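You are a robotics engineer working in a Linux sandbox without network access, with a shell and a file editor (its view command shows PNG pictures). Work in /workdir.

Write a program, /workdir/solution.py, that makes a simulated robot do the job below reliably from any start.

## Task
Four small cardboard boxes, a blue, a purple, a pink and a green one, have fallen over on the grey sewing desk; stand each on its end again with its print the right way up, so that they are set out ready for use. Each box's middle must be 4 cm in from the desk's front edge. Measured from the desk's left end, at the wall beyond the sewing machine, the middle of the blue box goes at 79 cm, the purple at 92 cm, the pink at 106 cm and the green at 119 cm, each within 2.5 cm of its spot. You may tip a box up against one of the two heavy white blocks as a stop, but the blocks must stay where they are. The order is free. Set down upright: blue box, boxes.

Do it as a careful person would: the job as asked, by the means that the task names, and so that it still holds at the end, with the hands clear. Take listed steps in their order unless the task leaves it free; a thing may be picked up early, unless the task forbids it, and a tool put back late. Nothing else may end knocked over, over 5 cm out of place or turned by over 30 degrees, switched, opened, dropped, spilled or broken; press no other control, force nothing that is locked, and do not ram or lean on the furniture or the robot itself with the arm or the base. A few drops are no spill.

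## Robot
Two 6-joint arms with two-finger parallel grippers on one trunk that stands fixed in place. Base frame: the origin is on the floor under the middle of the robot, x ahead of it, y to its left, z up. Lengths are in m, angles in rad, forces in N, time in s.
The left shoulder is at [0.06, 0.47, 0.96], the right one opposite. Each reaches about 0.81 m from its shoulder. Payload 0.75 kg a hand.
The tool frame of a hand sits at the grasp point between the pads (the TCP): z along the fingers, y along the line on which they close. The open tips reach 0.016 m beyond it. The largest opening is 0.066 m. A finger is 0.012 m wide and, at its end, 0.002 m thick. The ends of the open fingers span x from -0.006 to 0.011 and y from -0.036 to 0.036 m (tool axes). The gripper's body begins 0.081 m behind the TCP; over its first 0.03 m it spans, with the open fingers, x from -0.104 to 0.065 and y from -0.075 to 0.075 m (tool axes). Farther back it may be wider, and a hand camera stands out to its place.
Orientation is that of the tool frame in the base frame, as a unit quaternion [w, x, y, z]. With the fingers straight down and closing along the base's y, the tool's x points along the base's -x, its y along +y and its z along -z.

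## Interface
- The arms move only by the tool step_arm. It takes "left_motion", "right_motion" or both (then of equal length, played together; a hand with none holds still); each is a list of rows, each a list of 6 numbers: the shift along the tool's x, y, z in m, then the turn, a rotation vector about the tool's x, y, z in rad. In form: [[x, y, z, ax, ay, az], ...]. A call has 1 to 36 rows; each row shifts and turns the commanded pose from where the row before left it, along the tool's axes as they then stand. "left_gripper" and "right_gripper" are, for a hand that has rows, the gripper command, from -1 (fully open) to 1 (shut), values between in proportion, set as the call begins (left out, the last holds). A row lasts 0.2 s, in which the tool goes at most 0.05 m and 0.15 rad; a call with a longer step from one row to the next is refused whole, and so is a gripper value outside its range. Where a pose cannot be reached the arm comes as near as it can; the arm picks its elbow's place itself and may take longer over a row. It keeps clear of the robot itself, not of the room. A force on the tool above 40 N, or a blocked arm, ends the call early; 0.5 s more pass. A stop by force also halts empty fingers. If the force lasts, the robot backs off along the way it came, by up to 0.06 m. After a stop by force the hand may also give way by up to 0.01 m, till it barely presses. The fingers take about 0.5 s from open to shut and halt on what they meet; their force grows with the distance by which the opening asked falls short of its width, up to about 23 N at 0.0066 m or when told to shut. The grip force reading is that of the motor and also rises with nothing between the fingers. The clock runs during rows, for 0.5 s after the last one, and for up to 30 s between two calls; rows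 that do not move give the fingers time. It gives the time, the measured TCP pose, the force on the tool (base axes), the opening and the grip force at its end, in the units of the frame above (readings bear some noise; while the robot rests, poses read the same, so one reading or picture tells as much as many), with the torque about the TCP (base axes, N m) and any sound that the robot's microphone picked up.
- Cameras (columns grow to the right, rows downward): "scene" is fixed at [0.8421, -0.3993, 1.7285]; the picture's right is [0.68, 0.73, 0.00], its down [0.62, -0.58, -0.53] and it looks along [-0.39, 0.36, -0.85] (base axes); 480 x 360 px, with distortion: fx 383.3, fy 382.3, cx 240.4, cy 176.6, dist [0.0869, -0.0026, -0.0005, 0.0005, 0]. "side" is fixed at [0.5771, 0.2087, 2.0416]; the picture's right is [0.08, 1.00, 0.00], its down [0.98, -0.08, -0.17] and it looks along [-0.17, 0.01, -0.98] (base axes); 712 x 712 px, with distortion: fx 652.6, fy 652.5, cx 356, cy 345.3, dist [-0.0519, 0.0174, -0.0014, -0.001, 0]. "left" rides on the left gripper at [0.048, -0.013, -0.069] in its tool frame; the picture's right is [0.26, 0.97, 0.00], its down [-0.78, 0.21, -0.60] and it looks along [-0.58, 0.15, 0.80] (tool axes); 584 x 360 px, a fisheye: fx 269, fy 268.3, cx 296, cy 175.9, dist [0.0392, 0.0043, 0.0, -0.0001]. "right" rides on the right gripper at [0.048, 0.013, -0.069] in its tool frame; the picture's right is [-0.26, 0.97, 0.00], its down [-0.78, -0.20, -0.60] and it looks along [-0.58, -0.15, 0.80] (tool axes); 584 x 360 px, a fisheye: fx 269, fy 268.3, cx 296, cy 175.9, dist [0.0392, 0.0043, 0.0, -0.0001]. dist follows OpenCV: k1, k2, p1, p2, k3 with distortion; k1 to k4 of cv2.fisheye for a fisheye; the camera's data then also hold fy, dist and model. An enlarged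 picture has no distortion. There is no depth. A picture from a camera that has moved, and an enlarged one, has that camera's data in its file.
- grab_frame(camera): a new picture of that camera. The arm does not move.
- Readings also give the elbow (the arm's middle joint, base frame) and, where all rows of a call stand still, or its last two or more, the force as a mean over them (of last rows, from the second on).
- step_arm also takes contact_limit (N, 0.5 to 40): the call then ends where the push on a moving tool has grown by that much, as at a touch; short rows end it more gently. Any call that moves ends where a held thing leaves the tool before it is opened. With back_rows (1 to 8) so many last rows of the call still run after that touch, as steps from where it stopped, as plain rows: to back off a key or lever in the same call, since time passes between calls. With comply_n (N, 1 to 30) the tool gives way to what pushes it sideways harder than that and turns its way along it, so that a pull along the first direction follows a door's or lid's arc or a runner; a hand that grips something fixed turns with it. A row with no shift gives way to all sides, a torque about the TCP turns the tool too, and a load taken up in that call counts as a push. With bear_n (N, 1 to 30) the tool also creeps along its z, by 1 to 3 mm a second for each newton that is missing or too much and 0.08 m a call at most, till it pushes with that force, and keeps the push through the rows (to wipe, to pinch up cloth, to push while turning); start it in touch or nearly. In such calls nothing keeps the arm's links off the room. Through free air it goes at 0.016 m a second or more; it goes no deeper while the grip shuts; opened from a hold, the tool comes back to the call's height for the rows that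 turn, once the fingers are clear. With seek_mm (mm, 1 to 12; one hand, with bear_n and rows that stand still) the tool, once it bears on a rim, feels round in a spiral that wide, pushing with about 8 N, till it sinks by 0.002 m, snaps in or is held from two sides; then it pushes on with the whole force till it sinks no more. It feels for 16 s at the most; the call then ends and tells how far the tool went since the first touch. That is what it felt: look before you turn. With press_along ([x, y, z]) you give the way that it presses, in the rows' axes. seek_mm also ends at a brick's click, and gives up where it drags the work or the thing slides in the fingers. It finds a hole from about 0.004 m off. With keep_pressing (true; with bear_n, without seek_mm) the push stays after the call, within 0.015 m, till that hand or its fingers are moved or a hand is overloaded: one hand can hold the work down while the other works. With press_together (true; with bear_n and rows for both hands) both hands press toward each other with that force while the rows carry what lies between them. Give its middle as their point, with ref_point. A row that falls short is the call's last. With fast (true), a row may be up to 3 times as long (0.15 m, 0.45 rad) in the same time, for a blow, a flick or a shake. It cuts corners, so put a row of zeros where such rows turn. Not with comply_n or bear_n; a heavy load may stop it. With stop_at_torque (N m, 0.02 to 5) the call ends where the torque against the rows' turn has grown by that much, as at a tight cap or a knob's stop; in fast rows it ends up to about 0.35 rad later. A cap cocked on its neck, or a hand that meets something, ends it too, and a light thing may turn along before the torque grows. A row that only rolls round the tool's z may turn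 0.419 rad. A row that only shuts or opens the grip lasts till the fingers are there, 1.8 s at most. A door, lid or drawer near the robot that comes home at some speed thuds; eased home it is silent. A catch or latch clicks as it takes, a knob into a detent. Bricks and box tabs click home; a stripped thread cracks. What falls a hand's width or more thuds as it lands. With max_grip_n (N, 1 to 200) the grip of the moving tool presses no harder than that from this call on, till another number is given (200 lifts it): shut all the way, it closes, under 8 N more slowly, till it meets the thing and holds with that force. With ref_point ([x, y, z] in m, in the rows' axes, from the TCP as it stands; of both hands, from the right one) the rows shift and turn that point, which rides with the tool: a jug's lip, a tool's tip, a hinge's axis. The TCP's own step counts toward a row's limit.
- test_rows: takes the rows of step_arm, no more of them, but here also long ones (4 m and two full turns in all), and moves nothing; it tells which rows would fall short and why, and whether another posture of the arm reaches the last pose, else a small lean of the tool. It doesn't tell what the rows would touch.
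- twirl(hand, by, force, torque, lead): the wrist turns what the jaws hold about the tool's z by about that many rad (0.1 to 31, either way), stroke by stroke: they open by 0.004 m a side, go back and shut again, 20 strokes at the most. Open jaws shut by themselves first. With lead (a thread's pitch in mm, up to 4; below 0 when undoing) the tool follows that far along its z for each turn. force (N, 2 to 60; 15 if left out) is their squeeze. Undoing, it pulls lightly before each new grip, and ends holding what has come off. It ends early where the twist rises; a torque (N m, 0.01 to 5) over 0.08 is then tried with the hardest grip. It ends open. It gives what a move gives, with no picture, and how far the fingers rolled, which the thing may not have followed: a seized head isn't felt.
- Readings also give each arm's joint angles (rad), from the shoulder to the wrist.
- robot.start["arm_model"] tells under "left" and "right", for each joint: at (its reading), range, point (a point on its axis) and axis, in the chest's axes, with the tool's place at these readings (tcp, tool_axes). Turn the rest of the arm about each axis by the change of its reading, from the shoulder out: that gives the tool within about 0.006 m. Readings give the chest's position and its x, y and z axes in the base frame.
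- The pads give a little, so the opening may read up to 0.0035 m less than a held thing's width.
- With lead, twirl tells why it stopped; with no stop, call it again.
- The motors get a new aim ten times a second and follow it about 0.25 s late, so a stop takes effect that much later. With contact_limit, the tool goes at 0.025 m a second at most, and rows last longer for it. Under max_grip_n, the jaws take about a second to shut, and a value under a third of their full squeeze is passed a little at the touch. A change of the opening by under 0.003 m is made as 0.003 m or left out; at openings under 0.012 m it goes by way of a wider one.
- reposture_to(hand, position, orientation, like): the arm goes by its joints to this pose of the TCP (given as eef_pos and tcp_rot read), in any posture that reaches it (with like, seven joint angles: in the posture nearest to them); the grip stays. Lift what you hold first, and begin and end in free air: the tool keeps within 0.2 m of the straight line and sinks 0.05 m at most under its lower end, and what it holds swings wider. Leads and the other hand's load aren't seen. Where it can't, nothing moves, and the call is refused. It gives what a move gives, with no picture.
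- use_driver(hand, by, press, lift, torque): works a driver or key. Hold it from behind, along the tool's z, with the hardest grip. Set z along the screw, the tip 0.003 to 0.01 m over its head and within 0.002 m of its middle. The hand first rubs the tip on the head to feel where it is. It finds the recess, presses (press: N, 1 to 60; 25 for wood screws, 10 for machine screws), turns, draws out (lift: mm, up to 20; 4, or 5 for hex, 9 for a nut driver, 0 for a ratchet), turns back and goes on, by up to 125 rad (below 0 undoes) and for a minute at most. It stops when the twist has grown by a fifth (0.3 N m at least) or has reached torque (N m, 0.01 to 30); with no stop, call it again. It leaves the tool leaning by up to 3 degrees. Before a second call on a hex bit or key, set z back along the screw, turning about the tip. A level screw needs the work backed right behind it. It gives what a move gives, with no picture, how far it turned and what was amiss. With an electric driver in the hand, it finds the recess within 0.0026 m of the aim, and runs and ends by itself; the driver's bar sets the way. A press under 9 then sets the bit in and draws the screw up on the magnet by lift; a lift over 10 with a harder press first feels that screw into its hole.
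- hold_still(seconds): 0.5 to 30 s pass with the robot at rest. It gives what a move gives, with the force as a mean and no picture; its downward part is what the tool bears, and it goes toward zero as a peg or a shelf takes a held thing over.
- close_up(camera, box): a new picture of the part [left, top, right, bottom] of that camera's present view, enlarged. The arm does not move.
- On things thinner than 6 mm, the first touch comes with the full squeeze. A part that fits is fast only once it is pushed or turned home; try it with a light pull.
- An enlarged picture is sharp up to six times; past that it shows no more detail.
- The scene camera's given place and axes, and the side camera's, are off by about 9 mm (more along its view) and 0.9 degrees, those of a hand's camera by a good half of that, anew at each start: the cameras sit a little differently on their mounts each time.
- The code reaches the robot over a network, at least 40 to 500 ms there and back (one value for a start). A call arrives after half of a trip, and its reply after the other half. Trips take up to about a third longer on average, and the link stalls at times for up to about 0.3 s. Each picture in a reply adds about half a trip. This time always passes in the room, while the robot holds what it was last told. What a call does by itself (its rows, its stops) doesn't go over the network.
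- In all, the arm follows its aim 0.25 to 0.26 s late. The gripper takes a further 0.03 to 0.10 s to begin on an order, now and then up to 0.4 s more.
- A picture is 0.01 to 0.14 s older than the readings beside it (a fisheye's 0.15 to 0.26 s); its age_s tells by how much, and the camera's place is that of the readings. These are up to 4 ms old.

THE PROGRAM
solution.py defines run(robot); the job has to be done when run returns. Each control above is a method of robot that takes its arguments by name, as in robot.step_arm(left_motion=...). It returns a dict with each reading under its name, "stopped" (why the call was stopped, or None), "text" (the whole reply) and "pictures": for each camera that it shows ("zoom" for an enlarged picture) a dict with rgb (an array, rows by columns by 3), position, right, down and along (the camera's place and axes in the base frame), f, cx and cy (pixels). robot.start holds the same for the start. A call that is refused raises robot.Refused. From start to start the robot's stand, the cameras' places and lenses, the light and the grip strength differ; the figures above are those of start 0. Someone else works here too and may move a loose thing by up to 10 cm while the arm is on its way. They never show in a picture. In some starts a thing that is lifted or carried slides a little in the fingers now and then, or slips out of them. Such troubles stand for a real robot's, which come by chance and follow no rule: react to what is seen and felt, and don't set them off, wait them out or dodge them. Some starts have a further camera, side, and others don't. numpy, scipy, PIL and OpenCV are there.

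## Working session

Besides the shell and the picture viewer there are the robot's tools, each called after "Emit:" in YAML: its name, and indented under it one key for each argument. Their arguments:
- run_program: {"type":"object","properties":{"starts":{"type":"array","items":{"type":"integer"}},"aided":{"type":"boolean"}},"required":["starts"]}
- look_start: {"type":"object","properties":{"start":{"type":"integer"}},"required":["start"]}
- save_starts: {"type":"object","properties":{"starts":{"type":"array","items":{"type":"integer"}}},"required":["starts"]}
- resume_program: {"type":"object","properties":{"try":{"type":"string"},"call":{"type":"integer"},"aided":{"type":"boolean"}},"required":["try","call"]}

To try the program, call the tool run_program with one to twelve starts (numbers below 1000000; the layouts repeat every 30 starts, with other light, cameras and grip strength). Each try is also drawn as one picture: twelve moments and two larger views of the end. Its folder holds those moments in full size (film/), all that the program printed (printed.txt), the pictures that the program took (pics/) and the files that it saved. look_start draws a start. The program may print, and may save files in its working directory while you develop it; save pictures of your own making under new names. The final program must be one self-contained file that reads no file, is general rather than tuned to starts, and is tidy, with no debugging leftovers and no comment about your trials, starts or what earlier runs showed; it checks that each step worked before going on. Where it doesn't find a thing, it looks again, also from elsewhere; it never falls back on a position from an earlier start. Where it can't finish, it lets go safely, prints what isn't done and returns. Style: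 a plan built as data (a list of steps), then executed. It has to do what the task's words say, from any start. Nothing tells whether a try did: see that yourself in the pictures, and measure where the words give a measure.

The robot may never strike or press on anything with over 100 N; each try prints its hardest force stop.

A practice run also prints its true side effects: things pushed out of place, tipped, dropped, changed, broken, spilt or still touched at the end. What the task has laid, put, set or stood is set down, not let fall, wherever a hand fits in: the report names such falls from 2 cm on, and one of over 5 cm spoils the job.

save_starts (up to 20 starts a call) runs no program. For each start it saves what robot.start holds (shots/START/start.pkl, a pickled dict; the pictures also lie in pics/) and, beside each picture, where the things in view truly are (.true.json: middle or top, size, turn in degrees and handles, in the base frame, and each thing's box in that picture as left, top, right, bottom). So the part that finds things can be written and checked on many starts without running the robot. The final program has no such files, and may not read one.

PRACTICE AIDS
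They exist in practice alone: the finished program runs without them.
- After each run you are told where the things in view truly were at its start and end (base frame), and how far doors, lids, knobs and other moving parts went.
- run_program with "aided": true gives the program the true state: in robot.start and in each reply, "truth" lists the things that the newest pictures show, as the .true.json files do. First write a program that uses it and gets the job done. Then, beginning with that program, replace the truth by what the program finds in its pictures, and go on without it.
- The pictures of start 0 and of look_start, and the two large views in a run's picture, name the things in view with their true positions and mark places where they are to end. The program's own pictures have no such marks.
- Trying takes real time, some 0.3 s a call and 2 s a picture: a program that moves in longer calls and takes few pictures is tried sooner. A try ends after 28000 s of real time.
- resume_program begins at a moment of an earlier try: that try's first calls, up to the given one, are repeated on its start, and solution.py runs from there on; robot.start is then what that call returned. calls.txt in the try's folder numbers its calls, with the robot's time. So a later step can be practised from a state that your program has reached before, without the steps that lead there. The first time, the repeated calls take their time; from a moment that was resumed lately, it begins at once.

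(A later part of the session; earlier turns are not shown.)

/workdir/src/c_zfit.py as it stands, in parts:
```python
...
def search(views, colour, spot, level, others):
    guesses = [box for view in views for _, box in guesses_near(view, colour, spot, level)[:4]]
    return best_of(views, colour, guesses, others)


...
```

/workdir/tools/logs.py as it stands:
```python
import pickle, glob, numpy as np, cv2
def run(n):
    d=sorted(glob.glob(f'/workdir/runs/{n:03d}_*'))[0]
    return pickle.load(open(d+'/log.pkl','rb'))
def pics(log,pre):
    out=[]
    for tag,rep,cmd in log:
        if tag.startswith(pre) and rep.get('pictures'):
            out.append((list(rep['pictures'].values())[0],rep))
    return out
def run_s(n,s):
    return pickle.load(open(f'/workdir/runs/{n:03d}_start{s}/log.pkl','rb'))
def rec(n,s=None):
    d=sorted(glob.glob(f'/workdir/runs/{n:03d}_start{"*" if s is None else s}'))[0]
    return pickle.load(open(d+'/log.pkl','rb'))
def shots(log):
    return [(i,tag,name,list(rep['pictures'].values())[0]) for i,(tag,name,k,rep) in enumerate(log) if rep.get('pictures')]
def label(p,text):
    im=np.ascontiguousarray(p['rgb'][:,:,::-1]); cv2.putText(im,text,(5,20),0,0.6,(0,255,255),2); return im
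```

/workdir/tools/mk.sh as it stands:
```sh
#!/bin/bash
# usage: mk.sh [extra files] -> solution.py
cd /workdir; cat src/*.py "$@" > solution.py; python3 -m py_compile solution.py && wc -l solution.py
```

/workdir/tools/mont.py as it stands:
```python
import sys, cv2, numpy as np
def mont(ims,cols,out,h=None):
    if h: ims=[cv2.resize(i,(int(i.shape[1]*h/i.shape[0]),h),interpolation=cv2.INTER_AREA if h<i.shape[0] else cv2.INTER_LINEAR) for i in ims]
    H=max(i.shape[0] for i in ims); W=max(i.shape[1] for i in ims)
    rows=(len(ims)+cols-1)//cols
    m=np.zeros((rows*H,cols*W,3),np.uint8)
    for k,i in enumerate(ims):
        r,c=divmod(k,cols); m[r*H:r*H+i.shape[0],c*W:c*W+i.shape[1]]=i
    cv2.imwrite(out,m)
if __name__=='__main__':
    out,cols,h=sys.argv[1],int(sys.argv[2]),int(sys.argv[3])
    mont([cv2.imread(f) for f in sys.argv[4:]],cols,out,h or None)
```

View /workdir/runs/008_start0/film.png

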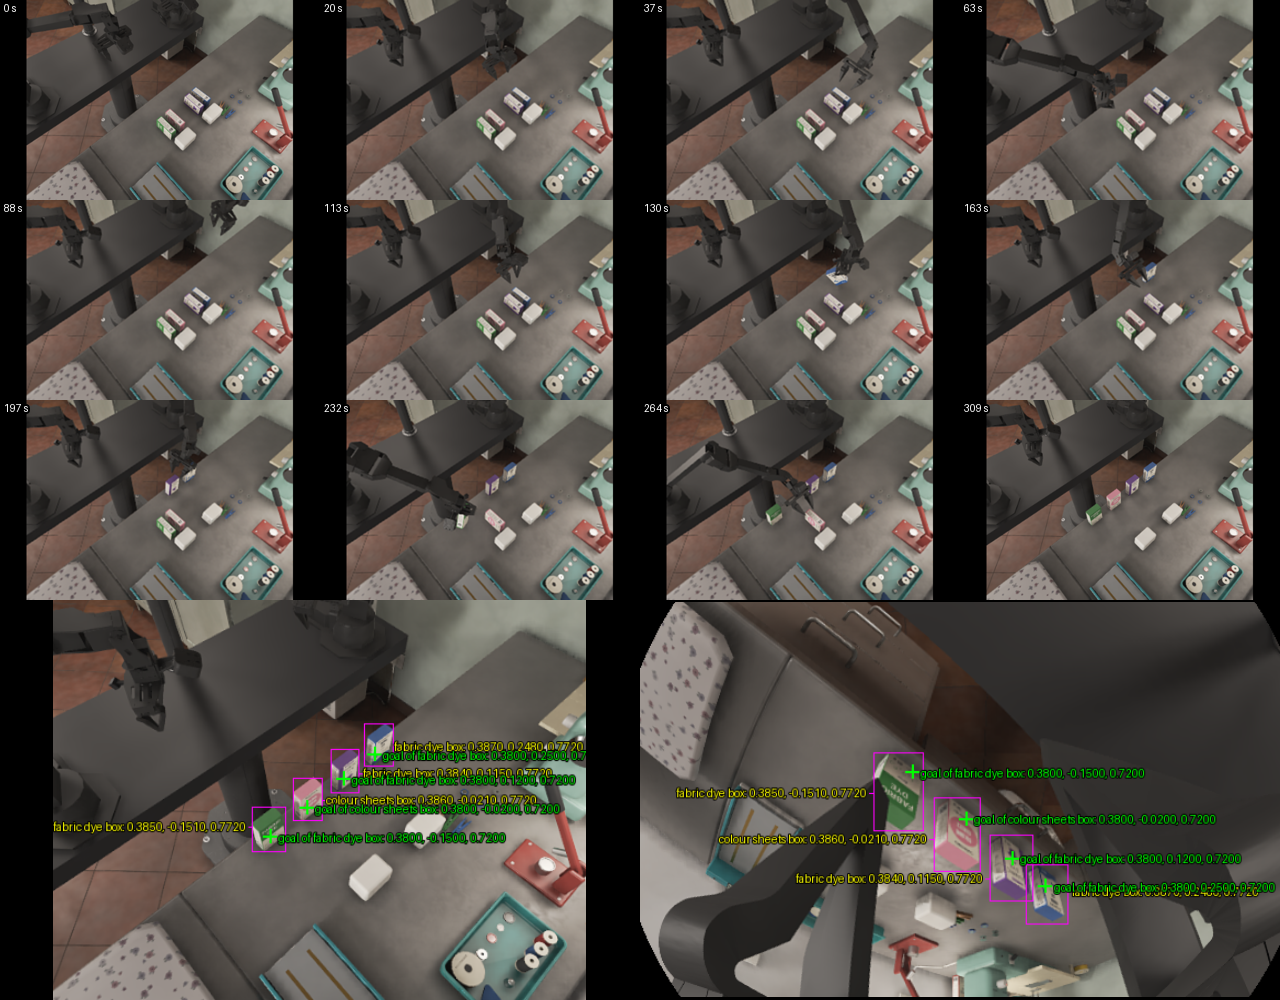

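```bash
cd /workdir; grep -v '\] move ' runs/008_start0/notes.txt | cut -c1-190; du -sh runs/008_start0; df -h /workdir | tail -1
```

```text
[4] search blue at [0.65686616 0.2313732  0.736     ] 0.46 flat [0.655 0.233] -93 cpu 0.4
[5] search blue at [0.5399559  0.17828517 0.755     ] 0.97 on its side [0.538 0.179] 1 cpu 0.3
[6] search purple at [0.53890294 0.12237652 0.755     ] 0.96 on its side [0.541 0.123] -1 cpu 0.4
[7] search pink at [ 0.53779245 -0.01945382  0.755     ] 0.96 on its side [ 0.539 -0.017] -1 cpu 0.4
[8] search green at [ 0.53870762 -0.07825122  0.755     ] 0.89 on its side [ 0.538 -0.078] -1 cpu 0.4
[8] survey 
      blue on its side [0.538 0.179] 1 err [ 1.5  3.1 -0. ] yaw -88.0 tilt 90
      purple on its side [0.541 0.123] -1 err [ 1.3  2.7 -0. ] yaw 159.0 tilt 90
      pink on its side [ 0.539 -0.017] -1 err [-1.2  2.7 -0. ] yaw -167.0 tilt 90
      green on its side [ 0.538 -0.078] -1 err [-1.   2.3 -0. ] yaw 88.0 tilt 90 cpu 7.0
[10] register side ['blue', 'purple', 'pink', 'green'] cpu 0.5
[10] register scene ['blue', 'purple', 'pink', 'green'] cpu 0.2
[12] register left ['blue', 'purple', 'pink', 'green'] cpu 0.4
[14] register left ['blue', 'purple', 'pink', 'green'] cpu 0.1
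[16] register left ['blue', 'purple', 'pink', 'green'] cpu 0.1
[18] register left ['blue', 'purple', 'pink'] cpu 0.1
[22] register right ['blue', 'purple', 'pink', 'green'] cpu 0.4
[24] register right ['blue', 'purple', 'pink', 'green'] cpu 0.1
[26] register right ['blue', 'purple', 'pink', 'green'] cpu 0.1
[28] register right ['purple', 'pink', 'green'] cpu 0.1
[29] calibrate level 0.7211 cams ['side', 'scene'] [-0.9  0.3 -0.5  3.9  0.6  3. ] [ 0.6 -0.3  0.3  0.8 -2.8  3.1]
      blue on its side [0.54 0.18] 2 err [2.6 4.4 1.1] yaw -88.0 tilt 90
      purple on its side [0.543 0.125] -0 err [2.6 5.  1.1] yaw 159.0 tilt 90
      pink on its side [ 0.543 -0.015] 0 err [2.6 5.5 1.1] yaw -167.0 tilt 90
      green on its side [ 0.543 -0.074] -0 err [3.8 5.8 1.1] yaw 88.0 tilt 90 cpu 8.7
[31] find_blocks [array([0.644, 0.156]), array([ 0.644, -0.045])] cpu 0.6
[33] desk_border [ 0.048 -0.015  0.   ] cpu 0.1
[33] desk_border [ 0.037 -0.019  0.01 ] cpu 0.1
[33] measure_front_edge 0.3470 -0.005 cpu 0.2
[36] desk_border [0.013 0.081 0.02 ] cpu 0.1
[38] desk_border [ 0.015  0.008 -0.03 ] cpu 0.0
[40] desk_border [0.014 0.007 0.   ] cpu 0.0
[41] measure_left_end 1.0425 cpu 0.3
[43] best_of blue 0.99 cpu 0.1
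[43] best_of purple 0.97 cpu 0.1
[43] best_of pink 0.97 cpu 0.1
[43] best_of green 0.97 cpu 0.1
[43] survey 
      blue on its side [0.54  0.181] 2 err [2.5 4.6 1.1] yaw -88.0 tilt 90
      purple on its side [0.543 0.125] -0 err [2.8 4.9 1.1] yaw 159.0 tilt 90
      pink on its side [ 0.543 -0.014] 0 err [2.7 5.6 1.1] yaw -167.0 tilt 90
      green on its side [ 0.543 -0.074] -0 err [3.8 5.6 1.1] yaw 88.0 tilt 90 cpu 0.7
[43] best_move 2.10 left lean 30->-60 to [0.3857375  0.2525     1.57079633 0.         0.        ] lift 0.015 cpu 1.9
[46]   judge 0.86
[46] confirm blue err [2.6 4.4 1.1] yaw -88.0 tilt 90 arm-map [ 0.  -0.1  0.3] cpu 0.1
[48]   judge 0.92
[48] confirm blue err [4.2 4.8 1.1] yaw -88.0 tilt 90 arm-map [-0.1 -0.  -0.4] cpu 0.1
[54]   judge 0.89
[54]   judge 0.89
[54] grip_seen blue 0.89 moved [0.4 0.  0.6] -0.4 open 0.0314 err [5.4 5.2 0.2] yaw 93.0 tilt 90 cpu 0.1
[54] pick  cpu 0.4
[56] grip_seen blue 0.91 moved [ 0.  -0.   0.1] 0.5 open 0.0314 err [5.3 5.5 0.3] yaw -94.0 tilt 90 cpu 0.1
[58] grip_seen blue 0.92 moved [ 0.2 -0.   0.1] -2.1 open 0.0314 err [ 4.1  5.6 -1.8] yaw 36.0 tilt 40 cpu 0.1
[60] grip_seen blue 0.92 moved [-0.  0.  0.] -0.1 open 0.0314 err [ 2.9  6.4 -2.4] yaw 66.0 tilt 33 cpu 0.1
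[62] grip_seen blue 0.88 moved [ 0.2  0.  -0.2] -0.0 open 0.0314 err [ 1.9  4.9 -2.7] yaw 89.0 tilt 0 cpu 0.1
[62] carry  cpu 0.5
[67] set_down  cpu 0.0
[70] best_of blue 0.97 cpu 0.1
[70] best_of purple 0.98 cpu 0.1
[70] best_of pink 0.94 cpu 0.1
[70] best_of green 0.97 cpu 0.1
[70] survey 
      blue upright [0.39  0.252] 89 err [3.4 4.2 1.6] yaw 89.0 tilt 0
      purple on its side [0.543 0.125] -0 err [2.5 5.  1.1] yaw 159.0 tilt 90
      pink on its side [ 0.542 -0.014] 0 err [2.4 5.7 1.1] yaw -167.0 tilt 90
      green on its side [ 0.543 -0.074] -0 err [3.5 5.7 1.1] yaw 88.0 tilt 90 cpu 0.6
[70] stand  cpu 3.5
[70] best_move 1.37 left lean 70->-20 to [0.3863875  0.1225     1.57079633 0.         0.        ] lift 0.015 cpu 0.7
[73]   judge 0.72
[73] confirm purple err [3.7 5.  1.1] yaw 159.0 tilt 90 arm-map [0.2 0.  1.3] cpu 0.1
[75]   judge 0.71
[75] confirm purple err [4.4 4.1 1.1] yaw 159.0 tilt 90 arm-map [-0.1  0.  -0.3] cpu 0.1
[81]   judge 0.94
[81]   judge 0.94
[81] grip_seen purple 0.94 moved [ 1.5 -0.   1.3] -0.7 open 0.0314 err [5.5 5.  2.4] yaw -90.0 tilt 90 cpu 0.1
[81] pick  cpu 0.4
[83] grip_seen purple 0.93 moved [-0.  -0.   0.4] 0.5 open 0.0314 err [5.6 4.5 3.1] yaw -136.0 tilt 91 cpu 0.1
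[85] grip_seen purple 0.94 moved [-0.2  0.   0.1] -0.8 open 0.0314 err [5.2 6.2 0.4] yaw 23.0 tilt 54 cpu 0.1
[87] grip_seen purple 0.94 moved [0.2 0.  0.1] -0.1 open 0.0314 err [ 4.3  6.  -1.1] yaw 63.0 tilt 13 cpu 0.1
[89] grip_seen purple 0.94 moved [-0.6 -0.   0.7] 0.9 open 0.0314 err [ 3.   6.5 -0.9] yaw 89.0 tilt 2 cpu 0.1
[89] carry  cpu 0.6
[95] set_down  cpu 0.0
[98] best_of blue 0.90 cpu 0.1
[98] best_of purple 0.96 cpu 0.1
[98] best_of pink 0.94 cpu 0.1
[98] best_of green 0.97 cpu 0.1
[98] survey 
      blue upright [0.39  0.252] 90 err [3.4 4.2 1.6] yaw 89.0 tilt 0
      purple upright [0.387 0.119] 89 err [3.3 4.3 1.6] yaw 90.0 tilt 0
      pink on its side [ 0.542 -0.014] 0 err [2.4 5.7 1.1] yaw -167.0 tilt 90
      green on its side [ 0.543 -0.074] -0 err [3.6 5.7 1.1] yaw 88.0 tilt 90 cpu 0.6
[98] stand  cpu 2.4
[98] best_move 1.39 right lean 40->-50 to [ 0.3877375  -0.1475     -1.57079633  0.          0.        ] lift 0.015 cpu 1.5
[101]   judge 0.96
[101] confirm green err [5.7 4.5 1.1] yaw 88.0 tilt 90 arm-map [ 0.1  0.1 -0.2] cpu 0.1
[103]   judge 0.97
[103] confirm green err [7.1 5.2 1.1] yaw 88.0 tilt 90 arm-map [ 0.2  0.1 -0.3] cpu 0.1
[109]   judge 0.88
[109]   judge 0.88
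[109] grip_seen green 0.88 moved [ 2.8  0.  -2.1] -3.4 open 0.0314 err [ 7.9  5.8 -1.6] yaw -91.0 tilt 90 cpu 0.1
[109] pick  cpu 0.4
[111] grip_seen green 0.92 moved [-0.5  0.   1.8] 0.7 open 0.0314 err [7.5 5.6 0.6] yaw 157.0 tilt 91 cpu 0.1
[113] grip_seen green 0.94 moved [-0.6  0.   1.2] 0.4 open 0.0314 err [ 6.1  3.4 -0.2] yaw -43.0 tilt 43 cpu 0.1
[115] grip_seen green 0.93 moved [ 0.   0.  -0.2] -0.2 open 0.0314 err [ 4.7  2.6 -1.1] yaw -64.0 tilt 31 cpu 0.1
[117] grip_seen green 0.94 moved [ 1.   0.  -1.1] -2.0 open 0.0314 err [ 3.8  4.9 -3.3] yaw -90.0 tilt 1 cpu 0.1
[117] carry  cpu 0.6
[121] set_down  cpu 0.0
[124] best_of blue 0.89 cpu 0.1
[124] best_of purple 0.95 cpu 0.1
[124] best_of pink 0.95 cpu 0.1
[124] best_of green 0.96 cpu 0.1
[124] survey 
      blue upright [0.39  0.252] 90 err [3.3 4.1 1.6] yaw 89.0 tilt 0
      purple upright [0.387 0.119] 89 err [3.1 4.3 1.6] yaw 90.0 tilt 0
      pink on its side [ 0.542 -0.014] 0 err [2.5 5.9 1.1] yaw -167.0 tilt 90
      green upright [ 0.388 -0.146] -90 err [2.9 5.3 1.6] yaw -90.0 tilt 0 cpu 0.6
[124] stand  cpu 3.1
[124] best_move 2.22 right lean 60->-30 to [ 0.3870875  -0.0175     -1.57079633  0.          0.        ] lift 0.034 cpu 1.3
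[127]   judge 0.81
[127] confirm pink err [3.  5.3 1.1] yaw -167.0 tilt 90 arm-map [ 0.2 -0.1  1. ] cpu 0.1
[130]   judge 0.87
[130] confirm pink err [5.5 5.3 1.1] yaw -167.0 tilt 90 arm-map [0.1 0.1 0.6] cpu 0.1
[139]   judge 0.92
[139]   judge 0.92
[139] grip_seen pink 0.92 moved [0.7 0.  0.8] 0.0 open 0.0314 err [7.2 5.9 2.3] yaw -90.0 tilt 90 cpu 0.1
[139] pick  cpu 0.4
[141] grip_seen pink 0.89 moved [-0.   0.   0.3] 0.7 open 0.0314 err [6.2 6.5 1.9] yaw 76.0 tilt 90 cpu 0.1
[143] grip_seen pink 0.91 moved [-0.1  0.   0.3] 0.3 open 0.0314 err [7.  4.8 0.3] yaw -26.0 tilt 49 cpu 0.1
[145] grip_seen pink 0.90 moved [ 0.6  0.  -0.4] -0.6 open 0.0314 err [ 7.7  5.5 -0.7] yaw 10.0 tilt 51 cpu 0.1
[148] grip_seen pink 0.94 moved [-1.5  0.   1.3] 0.5 open 0.0314 err [ 2.2  2.3 -1.6] yaw -91.0 tilt 1 cpu 0.1
[148] carry  cpu 0.6
[153] set_down  cpu 0.0
[156] best_of blue 0.89 cpu 0.1
[156] best_of purple 0.90 cpu 0.1
[156] best_of pink 0.94 cpu 0.1
[156] best_of green 0.95 cpu 0.1
[156] survey 
      blue upright [0.39  0.252] 90 err [3.4 4.1 1.6] yaw 89.0 tilt 0
      purple upright [0.387 0.119] 90 err [3.3 4.4 1.6] yaw 90.0 tilt 0
      pink upright [ 0.389 -0.016] -91 err [3.3 5.3 1.6] yaw -91.0 tilt 0
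      green upright [ 0.388 -0.146] -90 err [3.2 5.3 1.6] yaw -90.0 tilt 0 cpu 0.5
[156] stand  cpu 2.7
[156] end; cpu 29.602844666
79M	runs/008_start0
/dev/vda        252G  2.2G   79G   3% /
```

Emit:
run_program:
  starts: [1,2,3,4,5,6,7,8,9,10]
  aided: true

```text
start 1: the program ran to its end; ended at 280 s after 154 calls; force stops 0; side effects: none; picture: runs/009_start1/film.png
truly, at the start (base frame, m): fabric dye box middle [0.487, 0.176, 0.755], turned 92.0 degrees; desk front top [0.42, 0.23, 0.72], turned -90.0 degrees; fabric dye box middle [0.489, -0.08, 0.755], turned 88.0 degrees; fabric dye box middle [0.49, 0.12, 0.755], turned 159.0 degrees; colour sheets box middle [0.49, -0.02, 0.755], turned -167.0 degrees; salt block middle [0.59, 0.15, 0.75], turned -90.0 degrees; clothes peg middle [0.585, 0.229, 0.725], turned -74.0 degrees; clothes peg jaw middle [0.594, 0.23, 0.725], turned to -0.0 degrees (shut 0.0, open 18.0); fabric-wrapped button blank middle [0.59, 0.33, 0.723], turned -90.0 degrees; clothes peg middle [0.615, 0.229, 0.725], turned -82.0 degrees; clothes peg jaw middle [0.624, 0.228, 0.725], turned to -0.0 degrees (shut 0.0, open 18.0); salt block middle [0.59, -0.05, 0.75], turned -90.0 degrees; stitch dial middle [0.678, 0.505, 0.945], turned to 0.0 degrees (shut 0.0, open 180.0)
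truly, at the end (base frame, m): fabric dye box middle [0.337, 0.254, 0.772], turned 90.0 degrees; desk front top [0.42, 0.23, 0.72], turned -90.0 degrees; fabric dye box middle [0.335, -0.148, 0.772], turned -90.0 degrees; fabric dye box middle [0.335, 0.123, 0.772], turned -90.0 degrees; colour sheets box middle [0.333, -0.014, 0.772], turned -90.0 degrees
truly, parts that move: clothes peg jaw turns from 0 (shut) to 18 (open) degrees: -0 at the start, -0 to -0 on the way, -0 at the end; clothes peg jaw turns from 0 (shut) to 18 (open) degrees: -0 at the start, -0 to -0 on the way, -0 at the end; stitch dial turns from 0 (shut) to 180 (open) degrees: 0 at the start, 0 to 0 on the way, 0 at the end; right sewing drawer slides from 0 (shut) to 360 (open) mm: 0 at the start, 0 to 0 on the way, 0 at the end; clothes peg jaw turns from 0 (shut) to 18 (open) degrees: -0 at the start, -0 to -0 on the way, -0 at the end; contact plate of the iron dock slides from 0 (shut) to 4 (open) mm: -0 at the start, -0 to -0 on the way, -0 at the end; clutch dial turns from 0 (shut) to 90 (open) degrees: 0 at the start, 0 to 0 on the way, 0 at the end; sewing machine handwheel turns from 0 (shut) to 360 (open) degrees: -0 at the start, -0 to -0 on the way, -0 at the end

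start 2: the program ran to its end; ended at 289 s after 151 calls; force stops 0; side effects: none; picture: runs/009_start2/film.png
truly, at the start (base frame, m): fabric dye box middle [0.487, 0.126, 0.755], turned 92.0 degrees; desk front top [0.42, 0.18, 0.72], turned -90.0 degrees; fabric dye box middle [0.489, -0.13, 0.755], turned 88.0 degrees; fabric dye box middle [0.49, 0.07, 0.755], turned 159.0 degrees; colour sheets box middle [0.49, -0.07, 0.755], turned -167.0 degrees; salt block middle [0.59, -0.1, 0.75], turned -90.0 degrees; salt block middle [0.59, 0.1, 0.75], turned -90.0 degrees
truly, at the end (base frame, m): fabric dye box middle [0.335, 0.194, 0.772], turned 90.0 degrees; desk front top [0.42, 0.18, 0.72], turned -90.0 degrees; fabric dye box middle [0.332, -0.204, 0.772], turned -90.0 degrees; fabric dye box middle [0.338, 0.058, 0.772], turned 89.0 degrees; colour sheets box middle [0.335, -0.073, 0.772], turned -91.0 degrees
truly, parts that move: clothes peg jaw turns from 0 (shut) to 18 (open) degrees: -0 at the start, -0 to -0 on the way, -0 at the end; right sewing drawer slides from 0 (shut) to 360 (open) mm: 0 at the start, 0 to 0 on the way, 0 at the end; clothes peg jaw turns from 0 (shut) to 18 (open) degrees: -0 at the start, -0 to -0 on the way, -0 at the end; clothes peg jaw turns from 0 (shut) to 18 (open) degrees: -0 at the start, -0 to -0 on the way, -0 at the end; contact plate of the iron dock slides from 0 (shut) to 4 (open) mm: -0 at the start, -0 to -0 on the way, -0 at the end; stitch dial turns from 0 (shut) to 180 (open) degrees: 0 at the start, 0 to 0 on the way, 0 at the end; clutch dial turns from 0 (shut) to 90 (open) degrees: 0 at the start, 0 to 0 on the way, 0 at the end; sewing machine switch turns from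 0 (shut) to 50 (open) degrees: -0 at the start, -0 to -0 on the way, -0 at the end

start 3: the program ran to its end; ended at 294 s after 161 calls; force stops 0; side effects: none; picture: runs/009_start3/film.png
truly, at the start (base frame, m): fabric dye box middle [0.537, 0.176, 0.755], turned -88.0 degrees; desk front top [0.47, 0.23, 0.72], turned -90.0 degrees; fabric dye box middle [0.539, -0.08, 0.755], turned 88.0 degrees; fabric dye box middle [0.54, 0.12, 0.755], turned 159.0 degrees; colour sheets box middle [0.54, -0.02, 0.755], turned -167.0 degrees
truly, at the end (base frame, m): fabric dye box middle [0.388, 0.246, 0.772], turned 91.0 degrees; desk front top [0.47, 0.23, 0.72], turned -90.0 degrees; fabric dye box middle [0.384, -0.156, 0.772], turned -89.0 degrees; fabric dye box middle [0.387, 0.086, 0.772], turned 91.0 degrees; colour sheets box middle [0.385, -0.03, 0.772], turned 90.0 degrees
truly, parts that move: clothes peg jaw turns from 0 (shut) to 18 (open) degrees: -0 at the start, -0 to -0 on the way, -0 at the end; right sewing drawer slides from 0 (shut) to 360 (open) mm: 0 at the start, 0 to 0 on the way, 0 at the end; clothes peg jaw turns from 0 (shut) to 18 (open) degrees: -0 at the start, -0 to -0 on the way, -0 at the end; clothes peg jaw turns from 0 (shut) to 18 (open) degrees: -0 at the start, -0 to -0 on the way, -0 at the end; contact plate of the iron dock slides from 0 (shut) to 4 (open) mm: -0 at the start, -0 to -0 on the way, -0 at the end; stitch dial turns from 0 (shut) to 180 (open) degrees: 0 at the start, 0 to 0 on the way, 0 at the end; clutch dial turns from 0 (shut) to 90 (open) degrees: 0 at the start, 0 to 0 on the way, 0 at the end; sewing machine handwheel turns from 0 (shut) to 360 (open) degrees: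 -0 at the start, -0 to -0 on the way, -0 at the end

start 4: the program ran to its end; ended at 303 s after 150 calls; force stops 0; side effects: none; picture: runs/009_start4/film.png
truly, at the start (base frame, m): fabric dye box middle [0.487, 0.176, 0.755], turned -88.0 degrees; desk front top [0.42, 0.23, 0.72], turned -90.0 degrees; fabric dye box middle [0.489, -0.08, 0.755], turned 88.0 degrees; fabric dye box middle [0.49, 0.12, 0.755], turned 159.0 degrees; colour sheets box middle [0.49, -0.02, 0.755], turned -167.0 degrees; salt block middle [0.59, 0.15, 0.75], turned -90.0 degrees; clothes peg middle [0.585, 0.229, 0.725], turned -74.0 degrees; salt block middle [0.59, -0.05, 0.75], turned -90.0 degrees; clothes peg jaw middle [0.594, 0.23, 0.725], turned to -0.0 degrees (shut 0.0, open 18.0)
truly, at the end (base frame, m): fabric dye box middle [0.335, 0.243, 0.772], turned 91.0 degrees; desk front top [0.42, 0.23, 0.72], turned -90.0 degrees; fabric dye box middle [0.335, -0.156, 0.772], turned -90.0 degrees; fabric dye box middle [0.336, 0.114, 0.772], turned -90.0 degrees; colour sheets box middle [0.332, -0.025, 0.772], turned -89.0 degrees
truly, parts that move: clothes peg jaw turns from 0 (shut) to 18 (open) degrees: -0 at the start, -0 to -0 on the way, -0 at the end; clothes peg jaw turns from 0 (shut) to 18 (open) degrees: -0 at the start, -0 to -0 on the way, -0 at the end; right sewing drawer slides from 0 (shut) to 360 (open) mm: 0 at the start, 0 to 0 on the way, 0 at the end; clothes peg jaw turns from 0 (shut) to 18 (open) degrees: -0 at the start, -0 to -0 on the way, -0 at the end; clothes peg jaw turns from 0 (shut) to 18 (open) degrees: -0 at the start, -0 to -0 on the way, -0 at the end; contact plate of the iron dock slides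 from 0 (shut) to 4 (open) mm: -0 at the start, -0 to -0 on the way, -0 at the end; stitch dial turns from 0 (shut) to 180 (open) degrees: 0 at the start, 0 to 0 on the way, 0 at the end; clutch dial turns from 0 (shut) to 90 (open) degrees: 0 at the start, 0 to 0 on the way, 0 at the end

start 5: the program ran to its end; ended at 279 s after 154 calls; force stops 0; side effects: none; picture: runs/009_start5/film.png
truly, at the start (base frame, m): fabric dye box middle [0.487, 0.126, 0.755], turned -88.0 degrees; desk front top [0.42, 0.18, 0.72], turned -90.0 degrees; fabric dye box middle [0.489, -0.13, 0.755], turned 1.0 degrees; fabric dye box middle [0.49, 0.07, 0.755], turned 159.0 degrees; colour sheets box middle [0.49, -0.07, 0.755], turned -167.0 degrees; salt block middle [0.59, 0.1, 0.75], turned -90.0 degrees; salt block middle [0.59, -0.1, 0.75], turned -90.0 degrees; clothes peg middle [0.585, 0.179, 0.725], turned -74.0 degrees; clothes peg jaw middle [0.594, 0.18, 0.725], turned to -0.0 degrees (shut 0.0, open 18.0); clothes peg middle [0.615, 0.179, 0.725], turned -82.0 degrees
truly, at the end (base frame, m): fabric dye box middle [0.334, 0.194, 0.772], turned 91.0 degrees; desk front top [0.42, 0.18, 0.72], turned -90.0 degrees; fabric dye box middle [0.339, -0.206, 0.772], turned -91.0 degrees; fabric dye box middle [0.335, 0.06, 0.772], turned 91.0 degrees; colour sheets box middle [0.337, -0.074, 0.772], turned -91.0 degrees
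truly, parts that move: clothes peg jaw turns from 0 (shut) to 18 (open) degrees: -0 at the start, -0 to -0 on the way, -0 at the end; clothes peg jaw turns from 0 (shut) to 18 (open) degrees: -0 at the start, -0 to -0 on the way, -0 at the end; right sewing drawer slides from 0 (shut) to 360 (open) mm: 0 at the start, 0 to 0 on the way, 0 at the end; clothes peg jaw turns from 0 (shut) to 18 (open) degrees: -0 at the start, -0 to -0 on the way, -0 at the end; clothes peg jaw turns from 0 (shut) to 18 (open) degrees: -0 at the start, -0 to -0 on the way, -0 at the end; contact plate of the iron dock slides from 0 (shut) to 4 (open) mm: -0 at the start, -0 to -0 on the way, -0 at the end; stitch dial turns from 0 (shut) to 180 (open) degrees: 0 at the start, 0 to 0 on the way, 0 at the end; clutch dial turns from 0 (shut) to 90 (open) degrees: 0 at the start, 0 to 0 on the way, 0 at the end

start 6: the program ran to its end; ended at 287 s after 154 calls; force stops 0; side effects: none; picture: runs/009_start6/film.png
truly, at the start (base frame, m): fabric dye box middle [0.537, 0.176, 0.755], turned 92.0 degrees; desk front top [0.47, 0.23, 0.72], turned -90.0 degrees; fabric dye box middle [0.539, -0.08, 0.755], turned 88.0 degrees; fabric dye box middle [0.54, 0.12, 0.755], turned 159.0 degrees; colour sheets box middle [0.54, -0.02, 0.755], turned -167.0 degrees
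truly, at the end (base frame, m): fabric dye box middle [0.39, 0.253, 0.772], turned 90.0 degrees; desk front top [0.47, 0.23, 0.72], turned -90.0 degrees; fabric dye box middle [0.382, -0.155, 0.772], turned -90.0 degrees; fabric dye box middle [0.387, 0.118, 0.772], turned 90.0 degrees; colour sheets box middle [0.393, -0.008, 0.772], turned -92.0 degrees
truly, parts that move: clothes peg jaw turns from 0 (shut) to 18 (open) degrees: -0 at the start, -0 to -0 on the way, -0 at the end; right sewing drawer slides from 0 (shut) to 360 (open) mm: 0 at the start, 0 to 0 on the way, 0 at the end; clothes peg jaw turns from 0 (shut) to 18 (open) degrees: -0 at the start, -0 to -0 on the way, -0 at the end; clothes peg jaw turns from 0 (shut) to 18 (open) degrees: -0 at the start, -0 to -0 on the way, -0 at the end; contact plate of the iron dock slides from 0 (shut) to 4 (open) mm: -0 at the start, -0 to -0 on the way, -0 at the end; stitch dial turns from 0 (shut) to 180 (open) degrees: 0 at the start, 0 to 0 on the way, 0 at the end; clutch dial turns from 0 (shut) to 90 (open) degrees: 0 at the start, 0 to 0 on the way, 0 at the end; sewing machine handwheel turns from 0 (shut) to 360 (open) degrees: -0 at the start, -0 to -0 on the way, -0 at the end

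start 7: the program ran to its end; ended at 303 s after 155 calls; force stops 0; side effects: none; picture: runs/009_start7/film.png
truly, at the start (base frame, m): fabric dye box middle [0.487, 0.176, 0.755], turned -88.0 degrees; desk front top [0.42, 0.23, 0.72], turned -90.0 degrees; fabric dye box middle [0.489, -0.08, 0.755], turned 88.0 degrees; fabric dye box middle [0.49, 0.12, 0.755], turned 159.0 degrees; colour sheets box middle [0.49, -0.02, 0.755], turned -167.0 degrees; salt block middle [0.59, 0.15, 0.75], turned -90.0 degrees; clothes peg middle [0.585, 0.229, 0.725], turned -74.0 degrees; clothes peg jaw middle [0.594, 0.23, 0.725], turned to -0.0 degrees (shut 0.0, open 18.0); clothes peg middle [0.615, 0.229, 0.725], turned -82.0 degrees; fabric-wrapped button blank middle [0.59, 0.33, 0.723], turned -90.0 degrees; clothes peg jaw middle [0.624, 0.228, 0.725], turned to -0.0 degrees (shut 0.0, open 18.0); clothes peg middle [0.645, 0.23, 0.725], turned -90.0 degrees; stitch dial middle [0.678, 0.505, 0.945], turned to 0.0 degrees (shut 0.0, open 180.0)
truly, at the end (base frame, m): fabric dye box middle [0.335, 0.248, 0.772], turned 89.0 degrees; desk front top [0.42, 0.23, 0.72], turned -90.0 degrees; fabric dye box middle [0.339, -0.152, 0.772], turned -90.0 degrees; fabric dye box middle [0.336, 0.116, 0.772], turned -90.0 degrees; colour sheets box middle [0.339, -0.015, 0.773], turned -90.0 degrees
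truly, parts that move: clothes peg jaw turns from 0 (shut) to 18 (open) degrees: -0 at the start, -0 to -0 on the way, -0 at the end; clothes peg jaw turns from 0 (shut) to 18 (open) degrees: -0 at the start, -0 to -0 on the way, -0 at the end; stitch dial turns from 0 (shut) to 180 (open) degrees: 0 at the start, 0 to 0 on the way, 0 at the end; right sewing drawer slides from 0 (shut) to 360 (open) mm: 0 at the start, 0 to 0 on the way, 0 at the end; clothes peg jaw turns from 0 (shut) to 18 (open) degrees: -0 at the start, -0 to -0 on the way, -0 at the end; contact plate of the iron dock slides from 0 (shut) to 4 (open) mm: -0 at the start, -0 to -0 on the way, -0 at the end; clutch dial turns from 0 (shut) to 90 (open) degrees: 0 at the start, 0 to 0 on the way, 0 at the end; sewing machine handwheel turns from 0 (shut) to 360 (open) degrees: -0 at the start, -0 to -0 on the way, -0 at the end

start 8: the program ran to its end; ended at 284 s after 157 calls; force stops 0; side effects: none; picture: runs/009_start8/film.png
truly, at the start (base frame, m): fabric dye box middle [0.487, 0.126, 0.755], turned -88.0 degrees; desk front top [0.42, 0.18, 0.72], turned -90.0 degrees; fabric dye box middle [0.489, -0.13, 0.755], turned 88.0 degrees; fabric dye box middle [0.49, 0.07, 0.755], turned 159.0 degrees; colour sheets box middle [0.49, -0.07, 0.755], turned -167.0 degrees; salt block middle [0.59, 0.1, 0.75], turned -90.0 degrees; salt block middle [0.59, -0.1, 0.75], turned -90.0 degrees
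truly, at the end (base frame, m): fabric dye box middle [0.336, 0.198, 0.772], turned 90.0 degrees; desk front top [0.42, 0.18, 0.72], turned -90.0 degrees; fabric dye box middle [0.335, -0.202, 0.772], turned -90.0 degrees; fabric dye box middle [0.332, 0.068, 0.772], turned 90.0 degrees; colour sheets box middle [0.336, -0.065, 0.772], turned -90.0 degrees
truly, parts that move: clothes peg jaw turns from 0 (shut) to 18 (open) degrees: -0 at the start, -0 to -0 on the way, -0 at the end; right sewing drawer slides from 0 (shut) to 360 (open) mm: 0 at the start, 0 to 0 on the way, 0 at the end; clothes peg jaw turns from 0 (shut) to 18 (open) degrees: -0 at the start, -0 to -0 on the way, -0 at the end; clothes peg jaw turns from 0 (shut) to 18 (open) degrees: -0 at the start, -0 to -0 on the way, -0 at the end; contact plate of the iron dock slides from 0 (shut) to 4 (open) mm: -0 at the start, -0 to -0 on the way, -0 at the end; stitch dial turns from 0 (shut) to 180 (open) degrees: 0 at the start, 0 to 0 on the way, 0 at the end; clutch dial turns from 0 (shut) to 90 (open) degrees: 0 at the start, 0 to 0 on the way, 0 at the end; sewing machine switch turns from 0 (shut) to 50 (open) degrees: -0 at the start, -0 to -0 on the way, -0 at the end

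start 9: the program ran to its end; ended at 320 s after 156 calls; force stops 0; side effects: none; picture: runs/009_start9/film.png
truly, at the start (base frame, m): fabric dye box middle [0.537, 0.176, 0.755], turned 92.0 degrees; desk front top [0.47, 0.23, 0.72], turned -90.0 degrees; fabric dye box middle [0.539, -0.08, 0.755], turned 88.0 degrees; fabric dye box middle [0.54, 0.12, 0.755], turned 159.0 degrees; colour sheets box middle [0.54, -0.02, 0.755], turned -167.0 degrees
truly, at the end (base frame, m): fabric dye box middle [0.387, 0.236, 0.772], turned 89.0 degrees; desk front top [0.47, 0.23, 0.72], turned -90.0 degrees; fabric dye box middle [0.39, -0.162, 0.772], turned -90.0 degrees; fabric dye box middle [0.386, 0.106, 0.772], turned -120.0 degrees; colour sheets box middle [0.388, -0.029, 0.772], turned -90.0 degrees
truly, parts that move: clothes peg jaw turns from 0 (shut) to 18 (open) degrees: -0 at the start, -0 to -0 on the way, -0 at the end; right sewing drawer slides from 0 (shut) to 360 (open) mm: 0 at the start, 0 to 0 on the way, 0 at the end; clothes peg jaw turns from 0 (shut) to 18 (open) degrees: -0 at the start, -0 to -0 on the way, -0 at the end; clothes peg jaw turns from 0 (shut) to 18 (open) degrees: -0 at the start, -0 to -0 on the way, -0 at the end; contact plate of the iron dock slides from 0 (shut) to 4 (open) mm: -0 at the start, -0 to -0 on the way, -0 at the end; stitch dial turns from 0 (shut) to 180 (open) degrees: 0 at the start, 0 to 0 on the way, 0 at the end; clutch dial turns from 0 (shut) to 90 (open) degrees: 0 at the start, 0 to 0 on the way, 0 at the end; sewing machine handwheel turns from 0 (shut) to 360 (open) degrees: -0 at the start, -0 to -0 on the way, -0 at the end

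start 10: the program ran to its end; ended at 309 s after 158 calls; force stops 0; side effects: none; picture: runs/009_start10/film.png
truly, at the start (base frame, m): fabric dye box middle [0.487, 0.176, 0.755], turned -88.0 degrees; desk front top [0.42, 0.23, 0.72], turned -90.0 degrees; fabric dye box middle [0.489, -0.08, 0.755], turned 88.0 degrees; fabric dye box middle [0.49, 0.12, 0.755], turned 159.0 degrees; colour sheets box middle [0.49, -0.02, 0.755], turned -167.0 degrees; salt block middle [0.59, 0.15, 0.75], turned -90.0 degrees; salt block middle [0.59, -0.05, 0.75], turned -90.0 degrees
truly, at the end (base frame, m): fabric dye box middle [0.338, 0.246, 0.772], turned 90.0 degrees; desk front top [0.42, 0.23, 0.72], turned -90.0 degrees; fabric dye box middle [0.336, -0.152, 0.772], turned -90.0 degrees; fabric dye box middle [0.336, 0.118, 0.772], turned -90.0 degrees; colour sheets box middle [0.333, -0.021, 0.772], turned -91.0 degrees
truly, parts that move: clothes peg jaw turns from 0 (shut) to 18 (open) degrees: -0 at the start, -0 to -0 on the way, -0 at the end; right sewing drawer slides from 0 (shut) to 360 (open) mm: 0 at the start, 0 to 0 on the way, 0 at the end; clothes peg jaw turns from 0 (shut) to 18 (open) degrees: -0 at the start, -0 to -0 on the way, -0 at the end; clothes peg jaw turns from 0 (shut) to 18 (open) degrees: -0 at the start, -0 to -0 on the way, -0 at the end; contact plate of the iron dock slides from 0 (shut) to 4 (open) mm: -0 at the start, -0 to -0 on the way, -0 at the end; stitch dial turns from 0 (shut) to 180 (open) degrees: 0 at the start, 0 to 0 on the way, 0 at the end; clutch dial turns from 0 (shut) to 90 (open) degrees: 0 at the start, 0 to 0 on the way, 0 at the end; sewing machine handwheel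 turns from 0 (shut) to 360 (open) degrees: -0 at the start, -0 to -0 on the way, -0 at the end
```

```bash
cd /workdir && cat > tools/brief.py <<'E'
import sys,re,glob,numpy as np
n=int(sys.argv[1]); only=sys.argv[2:]
num=lambda s:np.array([float(x) for x in re.findall(r'-?\d+\.?\d*',s)])
for d in sorted(glob.glob(f'/workdir/runs/{n:03d}_start*'),key=lambda d:int(d.split('start')[1])):
    s=int(d.split('start')[1])
    if only and str(s) not in only: continue
    L=open(d+'/notes.txt').read().split('\n'); ex,ey=[(0.34,1.04),(0.29,1.04),(0.29,0.99)][s%3]; out=[]; err=None; head=''; plans=''
    for i,l in enumerate(L):
        w=l.split()
        if len(w)<2: continue
        if w[1]=='calibrate':
            err=np.mean([num(re.search(r'err \[(.*?)\]',x).group(1)) for x in L[i+1:i+5] if 'err' in x] or [[np.nan]*3],axis=0); head+=f'map {err.round(0)} lv {(float(w[3])-0.72)*1000:.0f} '
        if w[1]=='measure_front_edge': head+=f'edge {(float(w[2])-ex)*1000:.0f} '
        if w[1]=='measure_left_end': head+=f'end {(float(w[2])-ey)*1000:.0f} '
        if w[1]=='best_move': plans+=' '+(w[2]+w[3][0]+w[5] if len(w)>5 and w[2]!='None' else 'None')
        if w[1]=='grip_seen':
            m=num(re.search(r'moved (.*?) open',l).group(1))
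            if float(w[3])<0.75 or np.abs(m[:3]).max()>4 or abs(m[3])>5: out.append(l)
        if w[1]=='judge' and float(w[2])<0.68: out.append(l)
        if w[1]=='best_of' and float(w[3])<0.75: out.append(l)
        if w[1]=='register' and l.count("'")<5: out.append(l)
        if 'TROUBLE' in l or 'Error' in l: out.append(l)
    print(s,head,'|',plans)
    for l in out[:int(14 if not only else 99)]: print('     ',re.sub(r' cpu.*','',l)[:150])
E
python3 tools/brief.py 9; grep -v '\] move ' runs/009_start3/notes.txt | tail -42 | cut -c1-150
```

```text
1 map [-1. -3.  0.] lv 1 edge 3 end 0  |  2.14l30->-60 1.06l60->-30 1.34r40->-50 1.63r60->-30
      [106] grip_seen green 0.73 moved [ 1.2  0.  -0.2] -0.6 open 0.0312 err [ 3.3 -1.9  0.6] yaw -87.0 tilt 90
2 map [-1.  0. -3.] lv -3 edge 3 end -4  |  2.09l30->-60 1.67l60->-30 1.33r40->-50 1.33r60->-30
      [112] grip_seen green 0.91 moved [ 3.2 -0.  -4.5] -7.1 open 0.0313 err [  5.9  -0.7 -10.5] yaw 104.0 tilt 90
      [116] grip_seen green 0.77 moved [-3.3 -0.   5.1] 6.4 open 0.0313 err [-0.8 -0.9 -6.3] yaw -67.0 tilt 31
3 map [-6. -1. -1.] lv -1 edge -3 end -6  |  2.16l30->-60 1.53l70->-20 1.38r40->-50 3.54l50->-40
      [85] grip_seen purple 0.68 moved [-2.9  0.   7.6] 4.2 open 0.0314 err [ 9.   5.4 20.7] yaw 25.0 tilt 64
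      [87] grip_seen purple 0.70 moved [-1.   0.   2.1] 3.0 open 0.0314 err [ 5.6 22.1  5. ] yaw 64.0 tilt 17
      [89] grip_seen purple 0.68 moved [-0.9  0.   1.6] 3.7 open 0.0314 err [-6.1 28.3 -1.9] yaw 90.0 tilt 2
      [99] best_of purple 0.69
      [114] grip_seen green 0.93 moved [ 2.4  0.  -3.7] -7.0 open 0.0315 err [-3.6  1.  -6.7] yaw 89.0 tilt 90
      [120] grip_seen green 0.95 moved [ 2.   0.  -5.1] -1.4 open 0.0315 err [-6.  -0.8 -4.7] yaw -67.0 tilt 23
4 map [-2. -6. -3.] lv -3 edge 1 end -10  |  2.19l30->-60 1.81l60->-30 1.34r40->-50 1.46r60->-30
      [107] grip_seen green 0.89 moved [ 2.4  0.  -4.6] -8.4 open 0.0312 err [ -0.1  -6.1 -11.6] yaw -144.0 tilt 90
      [111] grip_seen green 0.86 moved [-1.3  0.   4.3] 7.2 open 0.0312 err [-2.8 -5.8 -6.9] yaw -55.0 tilt 37
5 map [-4.  2.  1.] lv 1 edge -1 end -5  |  2.12l30->-60 1.80l60->-30 1.34r40->-50 1.33r60->-30
6 map [-2.  5. -2.] lv -2 edge 2 end 5  |  2.15l30->-60 1.22l70->-20 1.35r-40->50 2.14r60->-30
7 map [ 4.  0. -2.] lv -2 edge 8 end -3  |  2.19l30->-60 1.43l60->-30 1.40r40->-50 1.53r60->-30
8 map [-6.  0. -3.] lv -3 edge -4 end -1  |  2.20l30->-60 1.43l60->-30 1.36r40->-50 1.37r60->-30
      [111] grip_seen green 0.74 moved [0.1 0.  1.8] 0.1 open 0.0312 err [-2.3  1.4 -2.6] yaw 90.0 tilt 90
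9 map [ 3.  3. -2.] lv -2 edge 9 end -10  |  2.15l30->-60 2.54l40->-50 1.40r40->-50 1.85r60->-30
10 map [-0.  3. -1.] lv -1 edge 4 end 0  |  2.16l30->-60 1.44l60->-30 1.36r40->-50 1.53r60->-30
      [113] grip_seen green 0.92 moved [ 3.6 -0.  -4.9] -7.6 open 0.0311 err [ 6.9  4.5 -9. ] yaw 102.0 tilt 90
      [115] grip_seen green 0.85 moved [-2.6 -0.   5.5] 7.9 open 0.0311 err [ 3.4  0.7 -5.8] yaw -55.0 tilt 37
[116] grip_seen green 0.94 moved [ 0.6 -0.   1.2] 1.0 open 0.0315 err [-2.2  1.  -3.3] yaw 171.0 tilt 94 cpu 0.1
[118] grip_seen green 0.94 moved [-0.3 -0.   0.4] -0.0 open 0.0315 err [-5.5 -1.4 -3.3] yaw -55.0 tilt 29 cpu 0.1
[120] grip_seen green 0.95 moved [ 2.   0.  -5.1] -1.4 open 0.0315 err [-6.  -0.8 -4.7] yaw -67.0 tilt 23 cpu 0.1
[122] grip_seen green 0.94 moved [ 0.2  0.  -0.2] 0.0 open 0.0315 err [-8.2  1.9 -5.2] yaw -90.0 tilt 1 cpu 0.1
[122] carry  cpu 0.5
[129] set_down  cpu 0.0
[132] best_of blue 0.91 cpu 0.1
[132] best_of pink 0.92 cpu 0.1
[132] best_of green 0.96 cpu 0.1
[132] best_of purple 0.88 cpu 0.1
[132] survey 
      blue upright [0.384 0.245] 91 err [-4.  -1.3 -0.3] yaw 91.0 tilt 0
      pink on its side [ 0.535 -0.02 ] 0 err [-5.4  0.2 -0.8] yaw -167.0 tilt 90
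      green upright [ 0.379 -0.155] -90 err [-4.7  0.8 -0.3] yaw -89.0 tilt 0
      purple upright [0.382 0.086] 90 err [-5.  -0.1 -0.3] yaw 91.0 tilt 0 cpu 0.6
[132] stand  cpu 2.6
[132] best_move 3.54 left lean 50->-40 to [ 0.377      -0.0265      1.57079633  0.          0.        ] lift 0.028 cpu 1.7
[135]   judge 0.92
[135] confirm pink err [-4.9 -1.3 -0.8] yaw -167.0 tilt 90 arm-map [0.3 0.1 1.8] cpu 0.1
[137]   judge 0.89
[137] confirm pink err [-1.6 -1.3 -0.8] yaw -167.0 tilt 90 arm-map [0.5 0.1 2. ] cpu 0.1
[143]   judge 0.94
[143]   judge 0.94
[143] grip_seen pink 0.94 moved [-0.4  0.   2.1] -1.2 open 0.0312 err [-2.8 -2.6  0.9] yaw 90.0 tilt 90 cpu 0.1
[143] pick  cpu 0.3
[145] grip_seen pink 0.94 moved [-0.   0.   0.3] 0.3 open 0.0312 err [-2.8 -2.1  1.1] yaw -89.0 tilt 90 cpu 0.1
[147] grip_seen pink 0.92 moved [ 1.4  0.  -1.6] -1.1 open 0.0312 err [-1.1 -1.2 -1.6] yaw -8.0 tilt 62 cpu 0.1
[149] grip_seen pink 0.93 moved [-1.5  0.   1.6] -0.3 open 0.0312 err [-4.1 -0.5 -1. ] yaw 35.0 tilt 39 cpu 0.1
[151] grip_seen pink 0.94 moved [-0.2  0.   0.4] 0.9 open 0.0312 err [-6.1  1.1 -1.6] yaw 90.0 tilt 2 cpu 0.1
[151] carry  cpu 0.5
[158] set_down  cpu 0.0
[161] best_of blue 0.93 cpu 0.1
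[161] best_of pink 0.93 cpu 0.1
[161] best_of green 0.95 cpu 0.1
[161] best_of purple 0.87 cpu 0.1
[161] survey 
      blue upright [0.384 0.245] 91 err [-3.9 -1.2 -0.3] yaw 91.0 tilt 0
      pink upright [ 0.38  -0.029] 90 err [-5.1  1.2 -0.3] yaw 90.0 tilt 0
      green upright [ 0.379 -0.155] -90 err [-4.6  0.9 -0.3] yaw -89.0 tilt 0
      purple upright [0.382 0.086] 90 err [-4.8  0.  -0.3] yaw 91.0 tilt 0 cpu 0.6
[161] stand  cpu 3.2
[161] end; cpu 30.111387125
```

```bash
cd /workdir && grep 'grip_seen purple' runs/009_start3/notes.txt | cut -c1-130; cat > /tmp/a.py <<'E'
import sys; sys.path.insert(0,'/workdir/tools')
from dev import *
ims=[]
for s,idx in((3,(80,82,84,88)),(3,(113,117)),(2,(111,115))):
    st,log=rec(9,s)
    for i in idx:
        t,n,k,rep=log[i]; p=list(rep['pictures'].values())[0]; ims.append(label(p,f'{s} {i} {t}'))
st,log=rec(9,6); ims+=[label(p,f'6 {i} {t}') for i,t,n,p in shots(log) if t in('carry green',)][:1]
mont(ims,3,'/workdir/view/a.png')
print([t for t in rep['truth'] if 'box' in t['name']])
E
python3 /tmp/a.py
```

```text
[81] grip_seen purple 0.93 moved [2.4 0.  2.2] 0.2 open 0.0312 err [-1.2 -0.8  3.1] yaw 95.0 tilt 90 cpu 0.1
[83] grip_seen purple 0.93 moved [0.1 0.  0.1] 0.6 open 0.0312 err [-0.6 -1.1  3.4] yaw -50.0 tilt 89 cpu 0.1
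[85] grip_seen purple 0.68 moved [-2.9  0.   7.6] 4.2 open 0.0314 err [ 9.   5.4 20.7] yaw 25.0 tilt 64 cpu 0.1
[87] grip_seen purple 0.70 moved [-1.   0.   2.1] 3.0 open 0.0314 err [ 5.6 22.1  5. ] yaw 64.0 tilt 17 cpu 0.1
[89] grip_seen purple 0.68 moved [-0.9  0.   1.6] 3.7 open 0.0314 err [-6.1 28.3 -1.9] yaw 90.0 tilt 2 cpu 0.1
[{'name': 'fabric dye box', 'centre': [0.335, 0.194, 0.772], 'size': [0.07, 0.032, 0.105], 'yaw': 90.0, 'tilt': 0, 'foot_top_z': [0.72, 0.825]}, {'name': 'fabric dye box', 'centre': [0.38, -0.184, 0.808], 'size': [0.07, 0.032, 0.105], 'yaw': -67.0, 'tilt': 31, 'foot_top_z': [0.745, 0.871]}, {'name': 'fabric dye box', 'centre': [0.338, 0.058, 0.772], 'size': [0.07, 0.032, 0.105], 'yaw': 89.0, 'tilt': 0, 'foot_top_z': [0.72, 0.825]}, {'name': 'colour sheets box', 'centre': [0.49, -0.07, 0.755], 'size': [0.07, 0.032, 0.105], 'yaw': -167.0, 'tilt': 90, 'foot_top_z': [0.72, 0.79]}]
```

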